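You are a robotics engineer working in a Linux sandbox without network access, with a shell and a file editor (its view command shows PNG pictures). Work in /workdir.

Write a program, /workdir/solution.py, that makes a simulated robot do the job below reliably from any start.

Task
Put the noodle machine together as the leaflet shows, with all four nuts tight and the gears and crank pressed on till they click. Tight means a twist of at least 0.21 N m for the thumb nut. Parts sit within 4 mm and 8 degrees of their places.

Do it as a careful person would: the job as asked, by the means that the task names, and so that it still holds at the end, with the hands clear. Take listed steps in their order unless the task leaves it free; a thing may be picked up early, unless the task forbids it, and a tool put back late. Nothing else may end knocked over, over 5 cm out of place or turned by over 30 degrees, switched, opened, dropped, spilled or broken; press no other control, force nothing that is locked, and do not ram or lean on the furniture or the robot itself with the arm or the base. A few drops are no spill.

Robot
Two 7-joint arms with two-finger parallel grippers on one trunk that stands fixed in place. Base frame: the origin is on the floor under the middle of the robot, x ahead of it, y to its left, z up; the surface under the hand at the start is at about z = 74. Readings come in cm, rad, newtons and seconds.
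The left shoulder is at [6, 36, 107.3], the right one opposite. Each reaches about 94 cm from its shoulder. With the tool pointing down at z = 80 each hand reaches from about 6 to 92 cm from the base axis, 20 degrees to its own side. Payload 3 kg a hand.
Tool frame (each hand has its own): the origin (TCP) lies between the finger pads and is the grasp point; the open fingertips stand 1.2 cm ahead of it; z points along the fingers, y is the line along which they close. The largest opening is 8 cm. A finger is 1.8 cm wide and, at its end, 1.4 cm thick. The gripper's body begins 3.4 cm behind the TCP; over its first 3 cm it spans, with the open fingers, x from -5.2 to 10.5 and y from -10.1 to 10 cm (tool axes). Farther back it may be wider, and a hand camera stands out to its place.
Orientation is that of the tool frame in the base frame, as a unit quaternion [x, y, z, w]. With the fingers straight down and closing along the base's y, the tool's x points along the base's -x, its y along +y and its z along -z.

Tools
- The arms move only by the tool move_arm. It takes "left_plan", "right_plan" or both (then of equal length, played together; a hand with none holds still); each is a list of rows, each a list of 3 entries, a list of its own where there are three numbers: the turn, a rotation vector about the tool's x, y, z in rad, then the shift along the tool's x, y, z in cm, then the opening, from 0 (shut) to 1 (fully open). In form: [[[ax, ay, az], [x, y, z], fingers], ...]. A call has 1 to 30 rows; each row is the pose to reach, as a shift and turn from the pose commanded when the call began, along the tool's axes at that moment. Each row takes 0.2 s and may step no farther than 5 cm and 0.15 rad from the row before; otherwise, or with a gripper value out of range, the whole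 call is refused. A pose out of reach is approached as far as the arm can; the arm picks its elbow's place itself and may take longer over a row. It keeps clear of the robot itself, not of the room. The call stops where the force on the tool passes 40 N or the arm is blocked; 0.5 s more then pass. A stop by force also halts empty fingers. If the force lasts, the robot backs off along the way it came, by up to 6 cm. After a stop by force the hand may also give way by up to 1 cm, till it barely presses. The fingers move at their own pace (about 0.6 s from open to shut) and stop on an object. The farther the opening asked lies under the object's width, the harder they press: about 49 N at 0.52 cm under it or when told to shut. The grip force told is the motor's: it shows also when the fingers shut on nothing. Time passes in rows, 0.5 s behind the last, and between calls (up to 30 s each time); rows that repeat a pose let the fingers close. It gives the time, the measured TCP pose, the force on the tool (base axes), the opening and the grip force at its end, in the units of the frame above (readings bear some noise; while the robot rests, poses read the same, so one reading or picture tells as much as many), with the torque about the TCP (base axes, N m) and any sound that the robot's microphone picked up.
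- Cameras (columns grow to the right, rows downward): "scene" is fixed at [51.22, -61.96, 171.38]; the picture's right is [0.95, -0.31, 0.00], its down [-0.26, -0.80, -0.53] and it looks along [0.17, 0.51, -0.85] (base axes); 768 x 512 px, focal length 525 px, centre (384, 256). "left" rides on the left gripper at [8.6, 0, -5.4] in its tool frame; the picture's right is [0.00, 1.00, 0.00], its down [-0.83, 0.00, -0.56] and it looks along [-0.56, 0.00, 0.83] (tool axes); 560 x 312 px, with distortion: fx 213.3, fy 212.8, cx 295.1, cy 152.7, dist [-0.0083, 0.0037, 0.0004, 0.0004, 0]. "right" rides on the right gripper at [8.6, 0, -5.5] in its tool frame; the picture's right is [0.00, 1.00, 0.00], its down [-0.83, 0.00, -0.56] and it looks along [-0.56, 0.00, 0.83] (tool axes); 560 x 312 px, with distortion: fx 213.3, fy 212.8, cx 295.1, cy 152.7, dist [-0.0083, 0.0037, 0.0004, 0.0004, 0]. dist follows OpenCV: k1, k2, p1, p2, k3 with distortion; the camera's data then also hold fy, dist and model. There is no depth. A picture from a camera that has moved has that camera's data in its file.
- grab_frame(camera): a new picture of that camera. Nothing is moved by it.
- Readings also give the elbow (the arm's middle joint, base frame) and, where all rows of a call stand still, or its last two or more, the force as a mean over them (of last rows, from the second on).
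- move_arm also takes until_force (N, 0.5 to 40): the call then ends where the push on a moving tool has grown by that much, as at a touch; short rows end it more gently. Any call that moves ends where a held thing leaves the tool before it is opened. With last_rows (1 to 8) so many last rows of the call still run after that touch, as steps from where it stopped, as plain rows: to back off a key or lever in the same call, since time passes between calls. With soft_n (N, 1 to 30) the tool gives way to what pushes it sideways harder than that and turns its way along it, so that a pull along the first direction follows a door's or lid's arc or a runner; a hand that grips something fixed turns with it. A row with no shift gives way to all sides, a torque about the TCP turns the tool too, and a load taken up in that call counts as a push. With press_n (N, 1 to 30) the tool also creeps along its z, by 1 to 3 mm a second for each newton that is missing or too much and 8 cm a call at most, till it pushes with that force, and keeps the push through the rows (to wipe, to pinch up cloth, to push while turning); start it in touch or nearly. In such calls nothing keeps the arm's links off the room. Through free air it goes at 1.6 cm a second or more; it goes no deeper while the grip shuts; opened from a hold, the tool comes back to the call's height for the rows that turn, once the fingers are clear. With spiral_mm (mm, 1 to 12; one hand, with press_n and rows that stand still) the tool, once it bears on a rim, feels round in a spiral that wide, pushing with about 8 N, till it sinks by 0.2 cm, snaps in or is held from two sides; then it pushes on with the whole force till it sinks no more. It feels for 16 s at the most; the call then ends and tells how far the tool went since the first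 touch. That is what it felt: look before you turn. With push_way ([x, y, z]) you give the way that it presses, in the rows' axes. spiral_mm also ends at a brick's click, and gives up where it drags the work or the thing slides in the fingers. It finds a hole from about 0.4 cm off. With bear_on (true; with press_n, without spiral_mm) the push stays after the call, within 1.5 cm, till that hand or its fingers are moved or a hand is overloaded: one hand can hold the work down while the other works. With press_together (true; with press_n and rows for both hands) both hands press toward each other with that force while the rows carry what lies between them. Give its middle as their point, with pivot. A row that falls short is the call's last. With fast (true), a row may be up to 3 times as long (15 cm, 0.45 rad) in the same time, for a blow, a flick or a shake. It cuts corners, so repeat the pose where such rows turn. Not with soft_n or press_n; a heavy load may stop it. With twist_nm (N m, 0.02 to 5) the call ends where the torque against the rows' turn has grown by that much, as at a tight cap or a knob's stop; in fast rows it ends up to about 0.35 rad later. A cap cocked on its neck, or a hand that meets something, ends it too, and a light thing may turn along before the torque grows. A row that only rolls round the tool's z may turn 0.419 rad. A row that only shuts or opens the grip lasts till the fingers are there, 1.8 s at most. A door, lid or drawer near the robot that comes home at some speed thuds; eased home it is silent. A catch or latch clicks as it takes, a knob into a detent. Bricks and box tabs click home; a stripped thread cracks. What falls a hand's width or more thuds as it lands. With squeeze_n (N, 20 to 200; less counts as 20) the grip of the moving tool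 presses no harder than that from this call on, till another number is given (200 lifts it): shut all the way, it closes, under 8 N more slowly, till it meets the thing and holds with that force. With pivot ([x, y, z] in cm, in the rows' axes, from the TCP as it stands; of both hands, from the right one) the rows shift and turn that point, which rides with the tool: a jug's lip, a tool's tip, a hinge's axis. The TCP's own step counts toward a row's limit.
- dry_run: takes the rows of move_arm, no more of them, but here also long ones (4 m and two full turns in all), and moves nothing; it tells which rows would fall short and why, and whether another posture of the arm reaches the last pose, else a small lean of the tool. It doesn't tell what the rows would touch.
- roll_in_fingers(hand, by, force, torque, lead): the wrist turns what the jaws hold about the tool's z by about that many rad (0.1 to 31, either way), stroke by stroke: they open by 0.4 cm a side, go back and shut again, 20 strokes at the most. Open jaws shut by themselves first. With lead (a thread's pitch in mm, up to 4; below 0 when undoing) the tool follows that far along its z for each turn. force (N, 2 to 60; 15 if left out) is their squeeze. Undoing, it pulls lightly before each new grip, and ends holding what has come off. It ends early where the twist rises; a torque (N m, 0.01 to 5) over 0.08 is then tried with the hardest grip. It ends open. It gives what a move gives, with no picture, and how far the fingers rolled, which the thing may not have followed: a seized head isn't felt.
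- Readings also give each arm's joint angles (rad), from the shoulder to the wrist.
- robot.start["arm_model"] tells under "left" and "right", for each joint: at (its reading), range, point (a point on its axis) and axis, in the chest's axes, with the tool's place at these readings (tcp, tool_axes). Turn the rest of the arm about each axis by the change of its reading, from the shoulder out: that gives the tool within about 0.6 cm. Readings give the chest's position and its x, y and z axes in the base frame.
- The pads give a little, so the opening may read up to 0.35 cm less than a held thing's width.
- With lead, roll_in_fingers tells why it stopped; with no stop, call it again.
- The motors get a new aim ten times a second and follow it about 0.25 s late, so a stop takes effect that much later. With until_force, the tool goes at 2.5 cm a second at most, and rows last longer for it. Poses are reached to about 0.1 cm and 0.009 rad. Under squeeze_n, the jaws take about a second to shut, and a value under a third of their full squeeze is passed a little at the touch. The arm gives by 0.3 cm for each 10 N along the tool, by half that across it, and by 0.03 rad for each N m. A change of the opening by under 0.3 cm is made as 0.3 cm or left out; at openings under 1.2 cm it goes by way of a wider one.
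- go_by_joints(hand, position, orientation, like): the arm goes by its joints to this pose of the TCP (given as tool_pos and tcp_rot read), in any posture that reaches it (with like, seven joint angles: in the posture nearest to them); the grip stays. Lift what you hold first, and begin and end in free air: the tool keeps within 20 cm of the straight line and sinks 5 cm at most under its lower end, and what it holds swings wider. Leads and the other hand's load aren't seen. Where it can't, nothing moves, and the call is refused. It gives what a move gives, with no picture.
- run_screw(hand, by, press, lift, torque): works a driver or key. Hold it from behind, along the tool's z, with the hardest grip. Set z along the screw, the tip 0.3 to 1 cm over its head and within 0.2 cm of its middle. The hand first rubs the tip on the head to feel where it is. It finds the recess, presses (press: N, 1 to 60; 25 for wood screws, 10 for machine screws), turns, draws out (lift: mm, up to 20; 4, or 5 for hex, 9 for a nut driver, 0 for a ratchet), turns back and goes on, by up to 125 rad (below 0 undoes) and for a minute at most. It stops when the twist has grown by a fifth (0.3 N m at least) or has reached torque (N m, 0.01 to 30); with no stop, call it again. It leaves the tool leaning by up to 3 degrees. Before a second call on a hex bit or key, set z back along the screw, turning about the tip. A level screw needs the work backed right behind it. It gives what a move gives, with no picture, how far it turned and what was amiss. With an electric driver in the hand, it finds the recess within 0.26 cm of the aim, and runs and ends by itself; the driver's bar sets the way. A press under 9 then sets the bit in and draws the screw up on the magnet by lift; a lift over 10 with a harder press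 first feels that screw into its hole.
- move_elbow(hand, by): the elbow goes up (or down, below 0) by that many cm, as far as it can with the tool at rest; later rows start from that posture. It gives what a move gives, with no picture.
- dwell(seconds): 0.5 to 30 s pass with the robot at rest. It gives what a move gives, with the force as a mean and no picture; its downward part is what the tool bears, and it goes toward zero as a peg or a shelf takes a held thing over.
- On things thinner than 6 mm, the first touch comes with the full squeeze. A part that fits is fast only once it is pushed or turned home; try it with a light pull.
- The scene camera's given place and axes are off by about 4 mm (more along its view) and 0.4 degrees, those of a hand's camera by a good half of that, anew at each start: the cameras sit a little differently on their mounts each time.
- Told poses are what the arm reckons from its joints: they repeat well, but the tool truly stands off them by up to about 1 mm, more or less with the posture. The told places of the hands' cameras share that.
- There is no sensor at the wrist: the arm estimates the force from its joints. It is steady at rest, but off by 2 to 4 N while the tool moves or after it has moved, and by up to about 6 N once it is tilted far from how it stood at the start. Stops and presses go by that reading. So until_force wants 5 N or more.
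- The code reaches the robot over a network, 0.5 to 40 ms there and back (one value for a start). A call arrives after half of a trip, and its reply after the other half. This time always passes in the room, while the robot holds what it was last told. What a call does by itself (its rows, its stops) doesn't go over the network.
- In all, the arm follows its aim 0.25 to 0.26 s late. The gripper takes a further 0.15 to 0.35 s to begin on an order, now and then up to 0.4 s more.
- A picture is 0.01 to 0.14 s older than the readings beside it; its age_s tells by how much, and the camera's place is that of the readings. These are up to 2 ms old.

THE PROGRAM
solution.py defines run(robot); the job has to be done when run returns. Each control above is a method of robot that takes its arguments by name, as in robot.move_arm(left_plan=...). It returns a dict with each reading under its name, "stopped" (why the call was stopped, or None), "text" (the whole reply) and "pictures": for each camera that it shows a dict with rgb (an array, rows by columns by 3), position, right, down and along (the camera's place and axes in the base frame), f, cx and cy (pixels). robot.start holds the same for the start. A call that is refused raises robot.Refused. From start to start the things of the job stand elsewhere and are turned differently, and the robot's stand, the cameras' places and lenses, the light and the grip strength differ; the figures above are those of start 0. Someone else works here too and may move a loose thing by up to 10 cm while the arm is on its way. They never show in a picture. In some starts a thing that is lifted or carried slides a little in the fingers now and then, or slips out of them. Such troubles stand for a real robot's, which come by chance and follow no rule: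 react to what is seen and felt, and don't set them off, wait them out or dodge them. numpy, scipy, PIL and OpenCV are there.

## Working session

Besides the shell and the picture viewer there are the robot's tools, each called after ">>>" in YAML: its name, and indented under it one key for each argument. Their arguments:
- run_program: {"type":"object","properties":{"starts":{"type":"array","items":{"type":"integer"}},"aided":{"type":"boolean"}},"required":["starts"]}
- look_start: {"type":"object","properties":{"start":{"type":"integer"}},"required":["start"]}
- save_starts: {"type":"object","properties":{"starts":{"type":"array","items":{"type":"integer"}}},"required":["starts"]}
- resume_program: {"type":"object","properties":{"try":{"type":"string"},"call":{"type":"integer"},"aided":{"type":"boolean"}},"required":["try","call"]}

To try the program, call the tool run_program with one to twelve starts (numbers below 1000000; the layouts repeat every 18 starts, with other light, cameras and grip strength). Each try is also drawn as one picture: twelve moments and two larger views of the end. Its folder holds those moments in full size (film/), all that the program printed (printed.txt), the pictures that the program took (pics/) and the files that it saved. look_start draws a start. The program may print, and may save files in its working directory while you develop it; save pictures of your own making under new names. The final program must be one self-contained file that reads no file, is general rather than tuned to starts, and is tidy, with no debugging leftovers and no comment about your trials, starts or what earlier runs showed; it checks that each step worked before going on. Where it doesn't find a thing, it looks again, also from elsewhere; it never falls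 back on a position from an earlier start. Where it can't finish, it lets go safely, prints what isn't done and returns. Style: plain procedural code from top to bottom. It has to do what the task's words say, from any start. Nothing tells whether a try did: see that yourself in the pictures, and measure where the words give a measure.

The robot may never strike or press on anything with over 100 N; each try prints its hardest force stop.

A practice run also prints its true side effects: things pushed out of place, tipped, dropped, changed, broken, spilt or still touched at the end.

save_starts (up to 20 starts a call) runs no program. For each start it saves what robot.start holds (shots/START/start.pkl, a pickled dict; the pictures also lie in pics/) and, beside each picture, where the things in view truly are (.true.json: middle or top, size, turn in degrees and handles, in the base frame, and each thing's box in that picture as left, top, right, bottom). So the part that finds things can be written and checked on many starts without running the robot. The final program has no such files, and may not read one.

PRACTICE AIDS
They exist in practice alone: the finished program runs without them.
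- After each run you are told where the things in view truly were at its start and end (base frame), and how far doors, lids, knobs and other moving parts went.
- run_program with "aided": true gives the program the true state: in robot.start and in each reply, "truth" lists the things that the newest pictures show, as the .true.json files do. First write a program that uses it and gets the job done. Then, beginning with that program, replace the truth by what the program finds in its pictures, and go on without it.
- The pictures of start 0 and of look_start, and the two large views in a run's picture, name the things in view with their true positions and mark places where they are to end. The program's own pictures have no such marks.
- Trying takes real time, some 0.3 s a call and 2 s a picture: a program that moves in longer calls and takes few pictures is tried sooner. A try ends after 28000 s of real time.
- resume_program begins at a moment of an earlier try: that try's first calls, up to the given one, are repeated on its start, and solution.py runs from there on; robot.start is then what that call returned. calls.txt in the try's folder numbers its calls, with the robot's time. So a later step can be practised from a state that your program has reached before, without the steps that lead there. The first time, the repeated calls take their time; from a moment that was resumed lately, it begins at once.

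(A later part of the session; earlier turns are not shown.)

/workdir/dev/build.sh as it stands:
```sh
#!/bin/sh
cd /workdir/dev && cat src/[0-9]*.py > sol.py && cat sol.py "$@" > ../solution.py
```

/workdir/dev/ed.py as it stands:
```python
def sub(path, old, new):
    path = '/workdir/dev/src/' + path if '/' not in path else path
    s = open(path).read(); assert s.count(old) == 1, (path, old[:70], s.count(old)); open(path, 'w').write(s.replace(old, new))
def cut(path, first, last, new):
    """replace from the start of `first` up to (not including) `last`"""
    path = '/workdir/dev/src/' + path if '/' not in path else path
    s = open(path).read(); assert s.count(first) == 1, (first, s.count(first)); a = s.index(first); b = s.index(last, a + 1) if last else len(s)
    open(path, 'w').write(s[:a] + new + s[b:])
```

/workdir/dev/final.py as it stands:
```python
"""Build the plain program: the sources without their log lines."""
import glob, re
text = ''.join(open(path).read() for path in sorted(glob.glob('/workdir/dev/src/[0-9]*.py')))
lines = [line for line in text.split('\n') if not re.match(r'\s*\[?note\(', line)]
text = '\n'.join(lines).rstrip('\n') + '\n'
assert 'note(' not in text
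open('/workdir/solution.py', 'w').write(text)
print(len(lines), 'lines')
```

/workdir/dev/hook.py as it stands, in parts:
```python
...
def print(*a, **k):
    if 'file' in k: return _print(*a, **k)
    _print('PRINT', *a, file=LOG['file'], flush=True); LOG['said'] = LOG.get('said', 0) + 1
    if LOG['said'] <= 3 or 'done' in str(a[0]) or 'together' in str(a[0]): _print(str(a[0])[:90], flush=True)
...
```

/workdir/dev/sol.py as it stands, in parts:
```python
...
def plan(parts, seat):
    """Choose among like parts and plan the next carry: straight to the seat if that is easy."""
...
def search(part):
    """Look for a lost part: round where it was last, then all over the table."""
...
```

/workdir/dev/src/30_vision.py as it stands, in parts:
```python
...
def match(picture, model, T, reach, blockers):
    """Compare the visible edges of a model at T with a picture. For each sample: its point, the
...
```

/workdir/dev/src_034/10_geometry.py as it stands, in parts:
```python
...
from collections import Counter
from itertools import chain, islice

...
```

```bash
cd /workdir/dev; python3 - <<'E'
from ed import *
sub('10_geometry.py','from itertools import chain, islice','from itertools import islice')
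E
sh build.sh; python3 final.py; cp ../solution.py final_035.py
```

```text
1794 lines
```

>>> run_program:
  starts: [100,101,102,103,104,105]
  aided: false

```text
start 100: the program ran to its end; ended at 723 s after 335 calls; force stops 0; side effects: nm keeper long1 on the floor; picture: runs/035_start100/film.png
truly, at the start (base frame, cm): grooved roller middle [58.5, 40.3, 76.6], turned -5.0 degrees; grooved roller middle [65.3, 39.7, 76.6], turned -5.0 degrees; smooth roller middle [72.1, 39.1, 77.0], turned -5.0 degrees; long drive roller middle [78.8, 37.4, 77.0], turned -5.0 degrees; short keeper middle [59.4, -6.5, 75.9], turned -98.0 degrees; short keeper middle [57.3, -20.8, 75.9], turned -106.0 degrees; long keeper middle [58.9, -12.8, 75.9], turned -101.0 degrees; long keeper middle [56.8, -27.4, 75.9], turned -86.0 degrees; top strap middle [89.7, 36.0, 75.6], turned -75.0 degrees; top strap middle [94.1, 37.2, 75.6], turned -75.0 degrees; feed chute middle [83.3, -22.5, 75.2], turned -86.0 degrees; thumb nut middle [69.0, -10.8, 74.8], turned -88.0 degrees; thumb nut middle [66.8, -19.6, 74.8], turned -74.0 degrees; thumb nut middle [64.5, -26.1, 74.8], turned -95.0 degrees; thumb nut middle [68.7, -33.8, 74.8], turned -97.0 degrees; small gear middle [79.7, -11.2, 75.1], turned -77.0 degrees
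truly, at the end (base frame, cm): grooved roller middle [63.0, 6.0, 81.5], turned 180.0 degrees; grooved roller middle [66.7, 6.0, 81.5], turned 180.0 degrees; smooth roller middle [71.2, 6.0, 81.5], turned 0.0 degrees; long drive roller middle [75.8, 4.9, 81.5], turned 0.0 degrees; short keeper middle [64.8, -0.5, 84.0], turned -90.0 degrees; short keeper middle [64.8, 14.4, 84.0], turned -90.0 degrees; long keeper middle [73.5, 14.4, 84.0], turned 90.0 degrees; top strap middle [89.7, 36.0, 75.6], turned -75.0 degrees; top strap middle [94.1, 37.2, 75.6], turned -75.0 degrees; feed chute middle [83.3, -22.5, 75.2], turned -86.0 degrees; thumb nut middle [69.3, -10.9, 74.8], turned -85.0 degrees; thumb nut middle [66.8, -19.6, 74.8], turned -74.0 degrees; thumb nut middle [64.5, -26.1, 74.8], turned -95.0 degrees; thumb nut middle [68.7, -33.8, 74.8], turned -97.0 degrees; small gear middle [79.7, -11.2, 75.1], turned -77.0 degrees; small gear middle [75.8, -18.3, 75.1], turned -82.0 degrees
long keeper: stopped in row 6 (left hand): the held thing left the tool; the commanded pose is now the measured one
a long keeper is not to be found
long keeper: stopped in row 6 (left hand): the held thing left the tool; the commanded pose is now the measured one
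long keeper: stopped in row 9 (right hand): the held thing left the tool; the commanded pose is now the measured one
not done: fit a long keeper, fit a strap, fit a strap, fit a nut, fit a nut, fit a nut, fit a nut, fit a red gear, fit a black gear, fit a small gear, fit a small gear, fit a crank, fit a chute, tighten a nut, tighten a nut, tighten a nut, tighten a nut

start 101: the program ran to its end; ended at 469 s after 207 calls; force stops 2, the hardest at 44 N; side effects: none; picture: runs/035_start101/film.png
truly, at the start (base frame, cm): grooved roller middle [58.6, 22.2, 76.6], turned -10.0 degrees; grooved roller middle [65.3, 21.0, 76.6], turned -10.0 degrees; smooth roller middle [72.0, 19.8, 77.0], turned -10.0 degrees; long drive roller middle [78.5, 17.5, 77.0], turned -10.0 degrees; short keeper middle [57.8, -15.3, 75.9], turned -100.0 degrees; short keeper middle [60.6, -28.9, 75.9], turned -92.0 degrees; long keeper middle [60.7, -24.7, 75.9], turned -88.0 degrees; long keeper middle [60.6, -34.7, 75.9], turned -77.0 degrees; top strap middle [87.6, 26.8, 75.6], turned -82.0 degrees; top strap middle [92.1, 27.5, 75.6], turned -82.0 degrees; feed chute middle [86.9, -21.0, 75.2], turned -84.0 degrees; thumb nut middle [69.2, -17.1, 74.8], turned -89.0 degrees; thumb nut middle [68.4, -29.1, 74.8], turned -113.0 degrees; thumb nut middle [74.2, -38.1, 74.8], turned -96.0 degrees; thumb nut middle [68.1, -41.9, 74.8], turned -118.0 degrees; small gear middle [76.1, -22.6, 75.1], turned -97.0 degrees
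truly, at the end (base frame, cm): grooved roller middle [58.6, 22.2, 76.6], turned -10.0 degrees; grooved roller middle [65.3, 21.0, 76.6], turned -10.0 degrees; smooth roller middle [72.0, 19.8, 77.0], turned -10.0 degrees; long drive roller middle [75.8, -4.8, 83.9], turned 23.0 degrees; short keeper middle [57.8, -15.3, 75.9], turned -100.0 degrees; short keeper middle [60.6, -28.9, 75.9], turned -92.0 degrees; long keeper middle [60.7, -24.7, 75.9], turned -88.0 degrees; long keeper middle [60.6, -34.7, 75.9], turned -77.0 degrees; top strap middle [87.6, 26.8, 75.6], turned -82.0 degrees; top strap middle [92.1, 27.5, 75.6], turned -82.0 degrees; feed chute middle [86.9, -21.0, 75.2], turned -84.0 degrees; thumb nut middle [69.2, -17.1, 74.8], turned -89.0 degrees; thumb nut middle [68.4, -29.1, 74.8], turned -113.0 degrees; thumb nut middle [74.2, -38.1, 74.8], turned -96.0 degrees; thumb nut middle [68.1, -41.9, 74.8], turned -118.0 degrees; small gear middle [76.1, -22.6, 75.1], turned -97.0 degrees
drive roller: stopped in row 16 (left hand): the held thing left the tool; the commanded pose is now the measured one
on the way to a viewpoint: the arm fell short
on the way to a viewpoint: stopped in row 6 (left hand): the force on the tool passed its limit at 40 N (the readings are from after the stop); the commanded pose is now the measured one
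a drive roller is not to be found
on the way to a viewpoint: stopped in row 8 (left hand): the force on the tool passed its limit at 44 N (the readings are from after the stop); the commanded pose is now the measured one
a drive roller is not to be found
a drive roller is not to be found
not done: fit a drive roller, fit a smooth roller, fit a grooved roller, fit a grooved roller, fit a short keeper, fit a long keeper, fit a short keeper, fit a long keeper, fit a strap, fit a strap, fit a nut, fit a nut, fit a nut, fit a nut, fit a red gear, fit a black gear, fit a small gear, fit a small gear, fit a crank, fit a chute, tighten a nut, tighten a nut, tighten a nut, tighten a nut

start 102: the program ran to its end; ended at 1933 s after 539 calls; force stops 0; side effects: none; picture: runs/035_start102/film.png
truly, at the start (base frame, cm): grooved roller middle [58.2, 25.1, 76.6], turned -8.0 degrees; grooved roller middle [64.9, 24.1, 76.6], turned -8.0 degrees; smooth roller middle [71.7, 23.1, 77.0], turned -8.0 degrees; long drive roller middle [78.2, 21.1, 77.0], turned -8.0 degrees; short keeper middle [59.3, -20.2, 75.9], turned -79.0 degrees; short keeper middle [57.8, -29.6, 75.9], turned -74.0 degrees; long keeper middle [60.3, -24.9, 75.9], turned -84.0 degrees; long keeper middle [59.2, -36.7, 75.9], turned -56.0 degrees; top strap middle [89.2, 24.8, 75.6], turned -101.0 degrees; top strap middle [93.8, 23.9, 75.6], turned -101.0 degrees; feed chute middle [82.7, -27.6, 75.2], turned -88.0 degrees; thumb nut middle [68.1, -17.8, 74.8], turned -88.0 degrees; thumb nut middle [73.8, -19.3, 74.8], turned -88.0 degrees; thumb nut middle [66.0, -33.8, 74.8], turned -116.0 degrees; thumb nut middle [63.4, -42.6, 74.8], turned -95.0 degrees; small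 gear middle [80.2, -17.7, 75.1], turned -89.0 degrees
truly, at the end (base frame, cm): grooved roller middle [66.6, -4.1, 81.5], turned -180.0 degrees; grooved roller middle [63.0, -3.8, 81.5], turned -180.0 degrees; smooth roller middle [71.2, -3.8, 81.5], turned 180.0 degrees; long drive roller middle [75.8, -4.9, 81.5], turned 0.0 degrees; short keeper middle [64.8, -10.6, 84.0], turned -90.0 degrees; short keeper middle [64.8, 4.5, 84.0], turned -90.0 degrees; long keeper middle [73.5, -10.5, 84.0], turned -90.0 degrees; long keeper middle [73.5, 4.5, 84.0], turned -90.0 degrees; top strap middle [69.5, -10.6, 86.3], turned 0.0 degrees; top strap middle [69.6, 4.4, 86.3], turned 0.0 degrees; feed chute middle [82.2, -3.0, 85.2], turned -90.0 degrees; thumb nut middle [60.3, -10.5, 87.5], turned -124.0 degrees; thumb nut middle [78.9, -10.5, 87.5], turned -93.0 degrees; thumb nut middle [78.9, 4.5, 87.5], turned -62.0 degrees; thumb nut middle [60.3, 4.5, 87.5], turned -65.0 degrees; small gear middle [63.0, -12.4, 81.5], turned 0.0 degrees
the noodle machine is put together

start 103: the program ran to its end; ended at 2018 s after 594 calls; force stops 0; side effects: none; picture: runs/035_start103/film.png
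truly, at the start (base frame, cm): grooved roller middle [58.9, 28.5, 76.6], turned 11.0 degrees; grooved roller middle [65.6, 29.7, 76.6], turned 11.0 degrees; smooth roller middle [72.3, 31.0, 77.0], turned 11.0 degrees; long drive roller middle [79.2, 31.2, 77.0], turned 11.0 degrees; short keeper middle [59.7, -17.6, 75.9], turned -88.0 degrees; short keeper middle [60.3, -29.6, 75.9], turned -108.0 degrees; long keeper middle [57.9, -24.0, 75.9], turned -75.0 degrees; long keeper middle [58.3, -35.7, 75.9], turned -65.0 degrees; top strap middle [87.8, 19.9, 75.6], turned -86.0 degrees; top strap middle [92.4, 20.2, 75.6], turned -86.0 degrees; feed chute middle [82.7, -21.5, 75.2], turned -89.0 degrees; thumb nut middle [66.5, -16.8, 74.8], turned -82.0 degrees; thumb nut middle [64.6, -24.0, 74.8], turned -87.0 degrees; thumb nut middle [65.4, -36.4, 74.8], turned -112.0 degrees; thumb nut middle [78.5, -46.3, 74.8], turned -104.0 degrees; small gear middle [73.9, -24.2, 75.1], turned -111.0 degrees
truly, at the end (base frame, cm): grooved roller middle [66.7, -4.0, 81.5], turned -180.0 degrees; grooved roller middle [63.0, -3.8, 81.5], turned -180.0 degrees; smooth roller middle [71.2, -3.8, 81.5], turned 180.0 degrees; long drive roller middle [75.8, -4.9, 81.5], turned 0.0 degrees; short keeper middle [64.8, -10.5, 84.0], turned 90.0 degrees; short keeper middle [64.8, 4.5, 84.0], turned -90.0 degrees; long keeper middle [73.5, 4.5, 84.0], turned -90.0 degrees; long keeper middle [73.5, -10.5, 84.0], turned -90.0 degrees; top strap middle [69.5, -10.4, 86.3], turned 0.0 degrees; top strap middle [69.6, 4.5, 86.3], turned 0.0 degrees; feed chute middle [82.3, -3.0, 85.2], turned -90.0 degrees; thumb nut middle [60.3, -10.5, 87.5], turned 32.0 degrees; thumb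 nut middle [60.3, 4.5, 87.5], turned -76.0 degrees; thumb nut middle [78.9, -10.5, 87.5], turned -46.0 degrees; thumb nut middle [78.9, 4.5, 87.5], turned -35.0 degrees; small gear middle [63.0, -12.4, 81.5], turned 0.0 degrees
smooth roller: stopped in row 9 (left hand): the held thing left the tool; the commanded pose is now the measured one
short keeper: it is not where it was
red gear: stopped in row 4 (right hand): the held thing left the tool; the commanded pose is now the measured one
the noodle machine is put together

start 104: the program ran to its end; ended at 2266 s after 692 calls; force stops 0; side effects: none; picture: runs/035_start104/film.png
truly, at the start (base frame, cm): grooved roller middle [58.6, 26.4, 76.6], turned 2.0 degrees; grooved roller middle [65.4, 26.7, 76.6], turned 2.0 degrees; smooth roller middle [72.2, 26.9, 77.0], turned 2.0 degrees; long drive roller middle [79.0, 26.1, 77.0], turned 2.0 degrees; short keeper middle [56.8, -15.7, 75.9], turned -97.0 degrees; short keeper middle [62.4, -30.3, 75.9], turned -90.0 degrees; long keeper middle [57.5, -25.4, 75.9], turned -99.0 degrees; long keeper middle [59.2, -35.6, 75.9], turned -90.0 degrees; top strap middle [86.7, 21.5, 75.6], turned -95.0 degrees; top strap middle [91.3, 21.1, 75.6], turned -95.0 degrees; feed chute middle [88.8, -32.3, 75.2], turned -103.0 degrees; thumb nut middle [74.1, -16.5, 74.8], turned -102.0 degrees; thumb nut middle [72.2, -23.0, 74.8], turned -90.0 degrees; thumb nut middle [72.6, -35.5, 74.8], turned -87.0 degrees; thumb nut middle [67.3, -38.7, 74.8], turned -91.0 degrees; small gear middle [79.8, -23.1, 75.1], turned -79.0 degrees
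truly, at the end (base frame, cm): grooved roller middle [66.7, -4.0, 81.5], turned -180.0 degrees; grooved roller middle [63.0, -3.8, 81.5], turned -180.0 degrees; smooth roller middle [71.2, -3.8, 81.5], turned -180.0 degrees; long drive roller middle [75.8, -4.9, 81.5], turned 0.0 degrees; short keeper middle [64.8, -10.5, 84.0], turned -91.0 degrees; short keeper middle [64.8, 4.5, 84.0], turned -90.0 degrees; long keeper middle [73.5, 4.5, 84.0], turned -90.0 degrees; long keeper middle [73.5, -10.5, 84.0], turned -90.0 degrees; top strap middle [69.6, -10.5, 86.3], turned 0.0 degrees; top strap middle [69.5, 4.4, 86.3], turned 0.0 degrees; feed chute middle [82.3, -3.0, 85.2], turned -90.0 degrees; thumb nut middle [78.9, -10.5, 87.5], turned -81.0 degrees; thumb nut middle [60.3, -10.5, 87.6], turned -20.0 degrees; thumb nut middle [78.9, 4.5, 87.5], turned -142.0 degrees; thumb nut middle [60.3, 4.5, 87.5], turned -84.0 degrees; small gear middle [63.0, -12.4, 81.5], turned -180.0 degrees
long keeper: stopped in row 6 (right hand): the held thing left the tool; the commanded pose is now the measured one
nut: stopped in row 5 (right hand): the held thing left the tool; the commanded pose is now the measured one
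nut: stopped in row 6 (right hand): the held thing left the tool; the commanded pose is now the measured one
red gear: stopped in row 4 (right hand): the held thing left the tool; the commanded pose is now the measured one
the noodle machine is put together

start 105: the program ran to its end; ended at 1957 s after 552 calls; force stops 0; side effects: none; picture: runs/035_start105/film.png
truly, at the start (base frame, cm): grooved roller middle [59.1, 19.3, 76.6], turned -3.0 degrees; grooved roller middle [65.9, 18.9, 76.6], turned -3.0 degrees; smooth roller middle [72.7, 18.5, 77.0], turned -3.0 degrees; long drive roller middle [79.4, 17.0, 77.0], turned -3.0 degrees; short keeper middle [59.0, -18.1, 75.9], turned -119.0 degrees; short keeper middle [59.6, -30.6, 75.9], turned -77.0 degrees; long keeper middle [59.8, -25.0, 75.9], turned -76.0 degrees; long keeper middle [60.7, -35.8, 75.9], turned -96.0 degrees; top strap middle [88.6, 19.8, 75.6], turned -81.0 degrees; top strap middle [93.1, 20.5, 75.6], turned -81.0 degrees; feed chute middle [86.1, -22.6, 75.2], turned -93.0 degrees; thumb nut middle [69.7, -19.5, 74.8], turned -87.0 degrees; thumb nut middle [70.2, -27.9, 74.8], turned -61.0 degrees; thumb nut middle [75.8, -27.6, 74.8], turned -67.0 degrees; thumb nut middle [75.4, -40.9, 74.8], turned -93.0 degrees; small gear middle [74.6, -21.3, 75.1], turned -90.0 degrees
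truly, at the end (base frame, cm): grooved roller middle [66.7, -3.8, 81.5], turned -180.0 degrees; grooved roller middle [63.0, -3.8, 81.5], turned 0.0 degrees; smooth roller middle [71.2, -3.8, 81.5], turned 180.0 degrees; long drive roller middle [75.8, -4.9, 81.5], turned 0.0 degrees; short keeper middle [64.8, -10.5, 84.0], turned 90.0 degrees; short keeper middle [64.8, 4.5, 84.0], turned -90.0 degrees; long keeper middle [73.5, -10.5, 84.0], turned -90.0 degrees; long keeper middle [73.5, 4.5, 84.0], turned -90.0 degrees; top strap middle [69.6, -10.5, 86.3], turned 0.0 degrees; top strap middle [69.7, 4.5, 86.3], turned 0.0 degrees; feed chute middle [82.2, -3.1, 85.2], turned -90.0 degrees; thumb nut middle [60.3, -10.5, 87.5], turned -89.0 degrees; thumb nut middle [78.9, -10.5, 87.5], turned -7.0 degrees; thumb nut middle [60.3, 4.5, 87.5], turned -36.0 degrees; thumb nut middle [78.9, 4.5, 87.5], turned -60.0 degrees; small gear middle [63.0, -12.4, 81.5], turned -1.0 degrees
long keeper: the fingers did not close on it as they should
the noodle machine is put together
```

View /workdir/runs/035_start101/film.png

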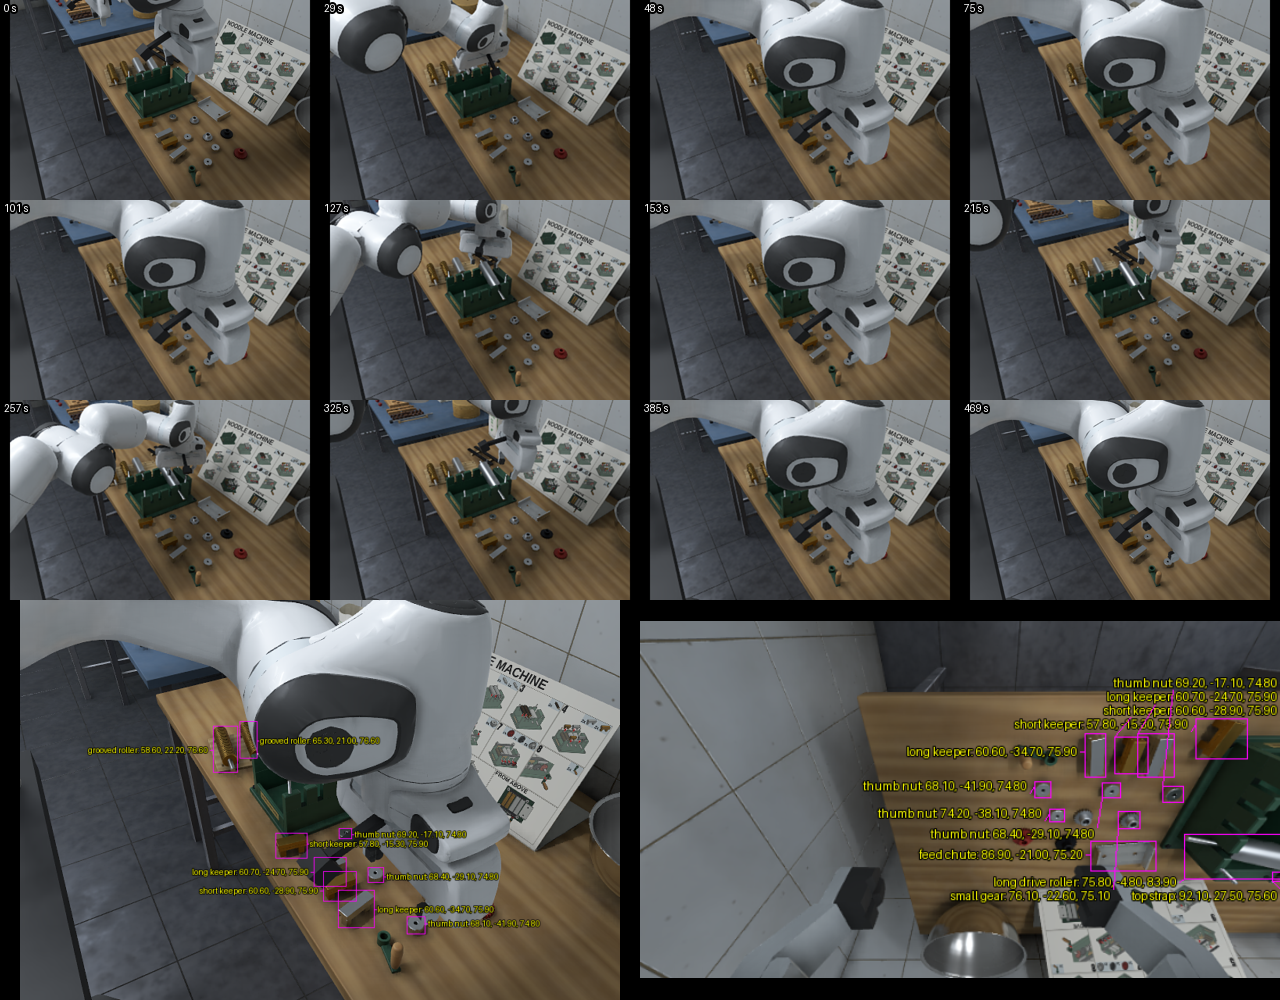

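View /workdir/runs/035_start100/film.png

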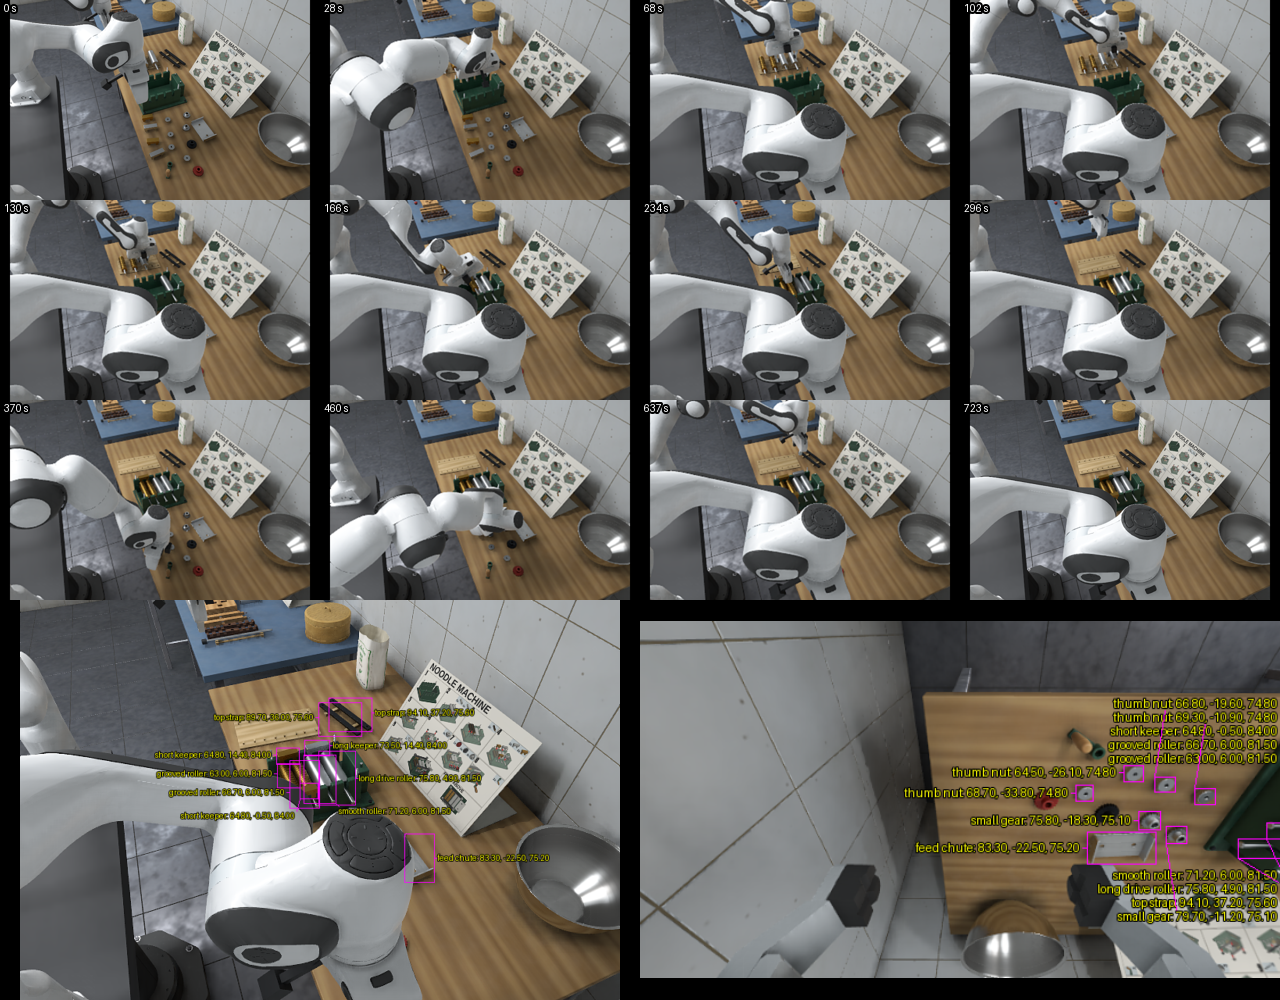

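```bash
cd /workdir/runs; ls 035_start101 035_start101/pics | head -30; head -60 035_start101/calls.txt | cut -c1-200
```

```text
035_start101:
calls.txt
film
film.png
pics
printed.txt
solution.py

035_start101/pics:
000_left.json
000_left.png
000_right.json
000_right.png
000_scene.json
000_scene.png
004_right.json
004_right.png
006_right.json
006_right.png
008_right.json
008_right.png
011_right.json
011_right.png
013_right.json
013_right.png
016_right.json
016_right.png
018_right.json
018_right.png
021_right.json
1 3.5 s move_arm
2 6.3 s move_arm
3 6.3 s grab_frame
4 9.0 s move_arm
5 9.0 s grab_frame
6 11.1 s move_arm
7 11.1 s grab_frame
8 15.2 s move_arm
9 15.2 s grab_frame
10 18.9 s move_arm
11 18.9 s grab_frame
12 21.9 s move_arm
13 21.9 s grab_frame
14 26.4 s move_arm
15 26.4 s grab_frame
16 28.9 s move_arm
17 29.0 s grab_frame
18 33.5 s move_arm
19 36.0 s move_arm
20 36.0 s grab_frame
21 40.9 s move_arm
22 42.4 s move_arm
23 45.5 s move_arm
24 45.5 s grab_frame
25 48.2 s move_arm
26 48.2 s grab_frame
27 50.4 s move_arm
28 50.4 s grab_frame
29 54.1 s move_arm
30 54.1 s grab_frame
31 57.9 s move_arm
32 57.9 s grab_frame
33 60.8 s move_arm
34 60.8 s grab_frame
35 65.3 s move_arm
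36 65.3 s grab_frame
37 67.9 s move_arm
38 67.9 s grab_frame
39 72.4 s move_arm
40 74.9 s move_arm
41 75.0 s grab_frame
42 88.2 s move_arm
43 92.2 s move_arm
44 92.2 s grab_frame
45 95.0 s move_arm
46 97.8 s move_arm
47 99.8 s move_arm
48 101.5 s move_arm
49 105.2 s move_arm
50 106.9 s move_arm
51 108.0 s move_arm
52 112.7 s move_arm
53 114.6 s move_arm
54 119.3 s move_arm
55 120.7 s move_arm
56 120.7 s grab_frame
57 123.6 s move_arm
58 123.6 s grab_frame
59 126.5 s move_arm
60 126.5 s grab_frame
```

```bash
cd /workdir/runs; ls 035_start101/pics | grep png | tr '\n' ' '; echo; ls 035_start100/pics | grep png | tr '\n' ' '; echo; cat 035_start101/pics/057_left.json | head -c 900; cat > /workdir/dev/mo.py <<'E'
import sys,glob,cv2,numpy as np
run,idx,nc=sys.argv[1],eval(sys.argv[2]),int(sys.argv[3])
ims=[]
for k in idx:
    f=glob.glob(f'/workdir/runs/{run}/pics/{k:03d}_*.png')[0]; im=cv2.imread(f); im=cv2.resize(im,(560,312)); cv2.putText(im,f.split('/')[-1],(5,18),0,0.6,(0,255,255),1); ims.append(im)
while len(ims)%nc: ims.append(ims[0]*0)
cv2.imwrite('/workdir/pics/a.png',np.vstack([np.hstack(ims[i:i+nc]) for i in range(0,len(ims),nc)]))
E
```

```text
000_left.png 000_right.png 000_scene.png 004_right.png 006_right.png 008_right.png 011_right.png 013_right.png 016_right.png 018_right.png 021_right.png 025_right.png 030_left.png 033_left.png 035_left.png 038_left.png 040_left.png 043_left.png 045_left.png 048_left.png 052_left.png 056_left.png 073_right.png 075_right.png 078_right.png 090_left.png 092_left.png 094_left.png 101_right.png 103_right.png 106_right.png 110_right.png 112_right.png 114_right.png 118_right.png 120_right.png 122_right.png 127_left.png 129_left.png 131_left.png 137_right.png 139_right.png 141_right.png 144_right.png 146_right.png 149_right.png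 155_left.png 157_left.png 160_left.png 166_right.png 168_right.png 170_right.png 174_right.png 176_right.png 178_right.png 182_left.png 185_left.png 187_left.png 192_right.png 194_right.png 197_right.png 202_left.png 204_left.png 207_left.png 213_right.png 216_right.png 219_right.png 222_right.png 224_right.png 227_right.png 230_right.png 232_right.png 234_right.png 239_left.png 241_left.png 243_left.png 
000_left.png 000_right.png 000_scene.png 004_right.png 006_right.png 008_right.png 011_right.png 013_right.png 016_right.png 018_right.png 021_right.png 025_right.png 030_left.png 033_left.png 035_left.png 038_left.png 040_left.png 043_left.png 045_left.png 048_left.png 052_left.png 056_left.png 066_left.png 073_left.png 076_left.png 085_left.png 092_left.png 094_left.png 102_left.png 109_left.png 112_left.png 121_left.png 128_left.png 131_left.png 139_left.png 146_left.png 148_left.png 162_right.png 164_right.png 166_right.png 169_right.png 171_right.png 173_right.png 178_left.png 180_left.png 182_left.png 185_left.png 198_right.png 200_right.png 202_right.png 204_right.png 207_right.png 209_right.png 211_right.png 219_right.png 228_right.png 239_right.png 241_right.png 243_right.png 246_right.png 248_right.png 250_right.png 252_right.png 260_right.png 276_left.png 283_left.png 289_right.png 296_right.png 303_right.png 310_right.png 316_right.png 318_right.png 320_right.png 322_right.png 324_right.png 326_right.png 329_right.png 331_right.png 333_right.png 335_right.png 340_left.png 342_left.png 345_left.png 350_right.png 352_right.png 354_right.png 356_right.png 358_right.png 360_right.png 363_right.png 365_right.png 367_right.png 369_right.png 371_right.png 373_right.png 376_right.png 378_right.png 381_right.png cat: 035_start101/pics/057_left.json: No such file or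 directory
```

```bash
cd /workdir/dev; python3 mo.py 035_start101 "[56,73,75,78,90,92]" 2; cp ../pics/a.png ../pics/b.png; python3 mo.py 035_start100 "[148,162,178,180,182,185]" 2; sed -n 125,165p ../runs/035_start100/calls.txt | tr '\n' ';'; cat ../runs/035_start100/pics/178_left.json | tr -d ' \n' | head -c 700
```

```text
125 254.4 s move_arm;126 256.1 s move_arm;127 257.4 s move_arm;128 262.0 s move_arm;129 264.3 s move_arm;130 268.8 s move_arm;131 269.8 s move_arm;132 269.8 s grab_frame;133 272.7 s move_arm;134 272.8 s grab_frame;135 275.7 s move_arm;136 275.7 s grab_frame;137 279.9 s move_arm;138 280.0 s grab_frame;139 282.7 s move_arm;140 282.7 s grab_frame;141 284.9 s move_arm;142 284.9 s grab_frame;143 290.9 s move_arm;144 292.6 s move_arm;145 296.5 s move_arm;146 296.5 s grab_frame;147 299.0 s move_arm;148 299.1 s grab_frame;149 301.2 s move_arm;150 301.2 s grab_frame;151 307.1 s move_arm;152 310.8 s move_arm;153 310.9 s grab_frame;154 313.6 s move_arm;155 316.3 s move_arm;156 317.9 s move_arm;157 319.5 s move_arm;158 321.2 s move_arm;159 322.4 s move_arm;160 327.2 s move_arm;161 331.7 s move_arm;162 332.8 s move_arm;163 336.9 s move_arm;164 337.0 s grab_frame;165 339.9 s move_arm;{"position":[59.15,27.91,111.45],"right":[-0.0033,1.0,0.0076],"down":[0.9437,0.0005,0.3307],"along":[0.3307,0.0082,-0.9437],"f":213.3,"cx":295.1,"cy":152.7,"fy":212.8,"dist":[-0.0083,0.0037,0.0004,0.0004,0],"model":"radial","age_s":0.034}
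```

View /workdir/pics/b.png

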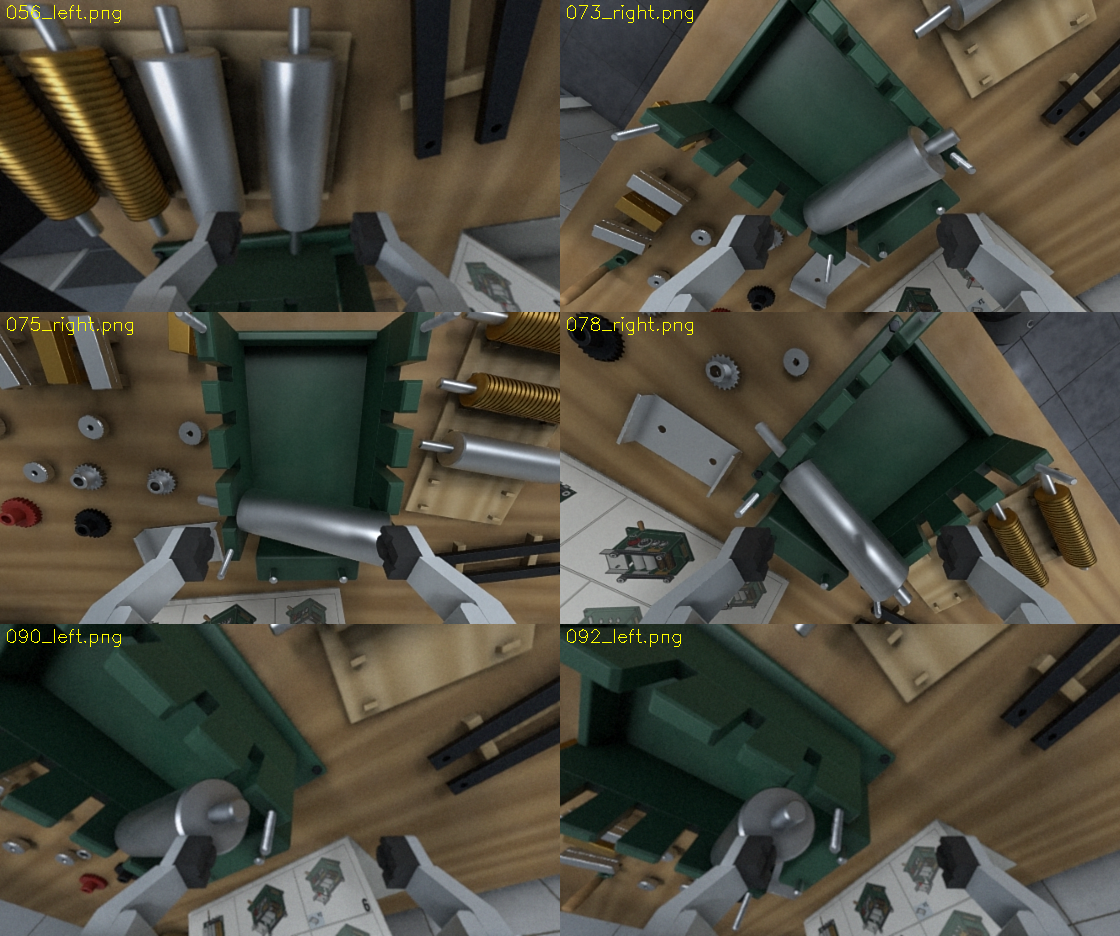

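View /workdir/pics/a.png

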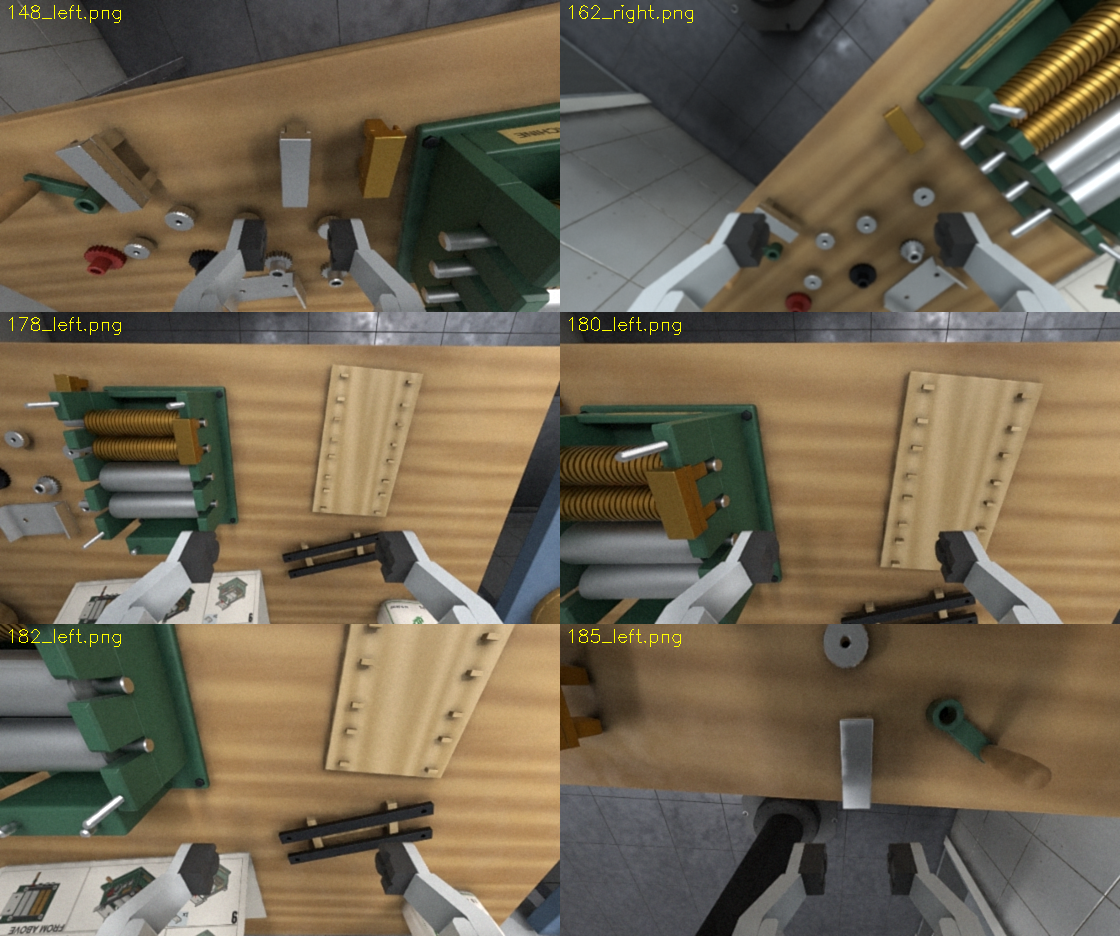

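```bash
cd /workdir/runs; cat > ../dev/slips.py <<'E'
import glob,re,sys
for f in sorted(glob.glob('/workdir/runs/0*/log.txt')):
    if f.split('/')[3][:3]<sys.argv[1]: continue
    L=open(f).read().split('\n');plan=None;t0=None
    for i,l in enumerate(L):
        m=re.match(r'\[(\d+) (\d+)s\] plan (.*?) (left|right) ',l)
        if m: plan=m
        m=re.match(r'\[(\d+) (\d+)s\] close .*',l)
        if 'held thing left' in l and l.startswith('   [') and plan:
            pos=re.search(r'\[\d+\] \w+ (\[.*?\])',l)[1];row=re.search(r'row (\d+)',l)
            g=[x for x in L[:i] if 'gripped' in x][-1:]; n0=int(re.match(r'\[(\d+)',g[0])[1]) if g else 0
            n=int(re.match(r'\s*\[(\d+)',l)[1])
            nxt=[x for x in L[i:] if ('spotted '+plan[3]) in x or 'not to be found' in x][:1]
            s=re.search(r'spotted \D+[\d.]+ (\[.*?\])',nxt[0]) if nxt else None
            print(f.split('/')[3],plan[3].ljust(14),plan[4][0],'call+',n-n0,'row',row and row[1],re.sub(r'\s+',' ',pos),'->',re.sub(r'\s+',' ',s[1]) if s else nxt and nxt[0][:50])
E
python3 ../dev/slips.py 000
```

```text
021_start0 short keeper   r call+ 1 row 6 [ 59.35 -18.3 80.52] -> [ 59.57 -18.19 74.01 0.01 -0.01 11.39]
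021_start10 strap          l call+ 2 row 13 [82.13 23.42 91.53] -> [87.51 28.74 73.97 -1.75 -1.76 92.46]
023_start3 nut            l call+ 1 row 6 [78.82 4.56 91.53] -> PRINT nut: a nut is not to be found
024_start3 nut            r call+ 2 row 7 [ 65.5 -20.21 89.79] -> [ 69.5 -26.71 74.01 0. -0. -0.22]
026_start19 smooth roller  l call+ 1 row 5 [72.77 21.92 80.47] -> [72.97 22. 76.89 90.03 2.19 2.17]
026_start19 red gear       r call+ 1 row 6 [ 75.81 -13.6 84.51] -> PRINT a red gear is not to be found
026_start19 small gear     r call+ 1 row 6 [ 66.58 -13.52 84.55] -> PRINT a small gear is not to be found
026_start22 red gear       r call+ 1 row 6 [ 75.72 -13.59 84.54] -> PRINT a red gear is not to be found
026_start22 small gear     r call+ 1 row 6 [ 66.53 -13.56 84.47] -> PRINT a small gear is not to be found
026_start23 smooth roller  l call+ 2 row 4 [72.38 28.45 86.27] -> [72.48 28.49 76.97 90.09 6.12 6.09]
026_start23 nut            r call+ 2 row 7 [ 68.12 -24.01 90.82] -> [ 61.53 -22.65 73.96 0. -0. -0.06]
026_start23 crank          r call+ 1 row 6 [ 75.88 -15.79 84.7 ] -> PRINT a crank is not to be found
026_start24 drive roller   l call+ 1 row 6 [77.58 30.77 80.47] -> [77.62 30.94 76.95 90.45 -0.34 -0.34]
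026_start24 long keeper    r call+ 1 row 5 [ 57.31 -34.04 80.3 ] -> [ 57.26 -34.04 74.07 0. -0.01 -0.41]
026_start24 long keeper    r call+ 2 row 3 [ 57.22 -34.09 85.8 ] -> PRINT a long keeper is not to be found
026_start24 small gear     r call+ 3 row 3 [ 66.24 -13.73 88.75] -> PRINT a small gear is not to be found
026_start24 crank          r call+ 2 row 3 [ 75.97 -16.01 88.69] -> PRINT a crank is not to be found
026_start25 drive roller   l call+ 2 row 6 [78.97 24.67 90.44] -> [79.05 24.96 76.99 90.29 5. 4.97]
026_start25 nut            r call+ 2 row 4 [ 65.08 -45.69 84.76] -> [ 65.02 -45.67 74. -0. -0. 0.02]
026_start25 nut            r call+ 1 row 6 [ 64.98 -45.7 78.68] -> [ 64.68 -45.39 74. -0. -0. -0. ]
026_start25 red gear       r call+ 1 row 6 [ 75.78 -13.61 84.59] -> PRINT a red gear is not to be found
026_start25 small gear     r call+ 1 row 6 [ 66.69 -13.65 84.6 ] -> PRINT a small gear is not to be found
026_start25 crank          r call+ 1 row 5 [ 75.86 -15.91 84.62] -> PRINT a crank is not to be found
027_start12 small gear     r call+ 2 row 9 [ 63.96 -15.93 79.7 ] -> [ 71.99 -23.99 74.02 0.01 0.02 -0.01]
027_start9 crank          r call+ 2 row 10 [ 60.64 -31.34 82.71] -> []
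029_start10 short keeper   r call+ 2 row 11 [58.7 -8.5 80.93] -> [ 58.55 -7.42 74.96 85.16 -34.1 -34.14]
029_start32 nut            r call+ 1 row 5 [ 74.02 -17.1 78.57] -> [ 74.12 -16.3 73.95 0.02 -0. -0.02]
029_start33 small gear     r call+ 2 row 13 [ 70.84 -19.98 80.98] -> [ 70.22 -19.92 74.01 0.02 0. -0.06]
031_start30 long keeper    l call+ 5 row 1 [ 61.79 -23.59 83.81] -> [ 59.81 -31.08 74.99 31.11 -109.27 -109.32]
031_start34 nut            l call+ 15 row 5 [ 67.5 -19.45 85.31] -> [ 67.2 -19.18 75.62 -179.99 0.04 -0. ]
031_start34 nut            l call+ 22 row 4 [ 68.77 -19.1 81.04] -> [ 69.01 -19.03 75.62 -179.98 0.05 0.01]
031_start35 short keeper   r call+ 2 row 11 [ 57.48 -15.41 91.26] -> [ 55.44 -13.81 74.01 -0.03 -0.12 144.7 ]
031_start35 nut            r call+ 2 row 7 [ 64.71 -20.05 80.98] -> [ 64.69 -20.1 74. 0.02 -0.02 -0.05]
031_start35 long keeper    r call+ 2 row 7 [ 59.5 -20.83 87.17] -> PRINT a long keeper is not to be found
033_start52 small gear     r call+ 3 row 6 [ 66.6 -17.24 81.28] -> [ 100.44 -2.38 74.84 97.5 -111.19 -41. ]
034_start59 short keeper   r call+ 2 row 20 [ 56.98 -19. 81.58] -> [ 55.54 -18.02 75.03 45.26 -97.9 -97.68]
034_start59 nut            r call+ 3 row 5 [ 64.16 -26.25 80.99] -> [ 72.36 -23.95 75.62 -179.98 0.03 -0.01]
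034_start59 black gear     r call+ 2 row 18 [ 68.3 -18.73 84.04] -> [ 68.52 -16.17 74.03 0.01 0.02 -0.01]
034_start66 short keeper   r call+ 2 row 12 [ 68.97 -26.63 80.94] -> [ 69.03 -24.86 73.93 -0.06 -0.04 89.27]
034_start66 nut            r call+ 1 row 5 [ 73.73 -19.34 78.78] -> [ 73.73 -19.08 74.53 15.22 59.1 146.04]
```

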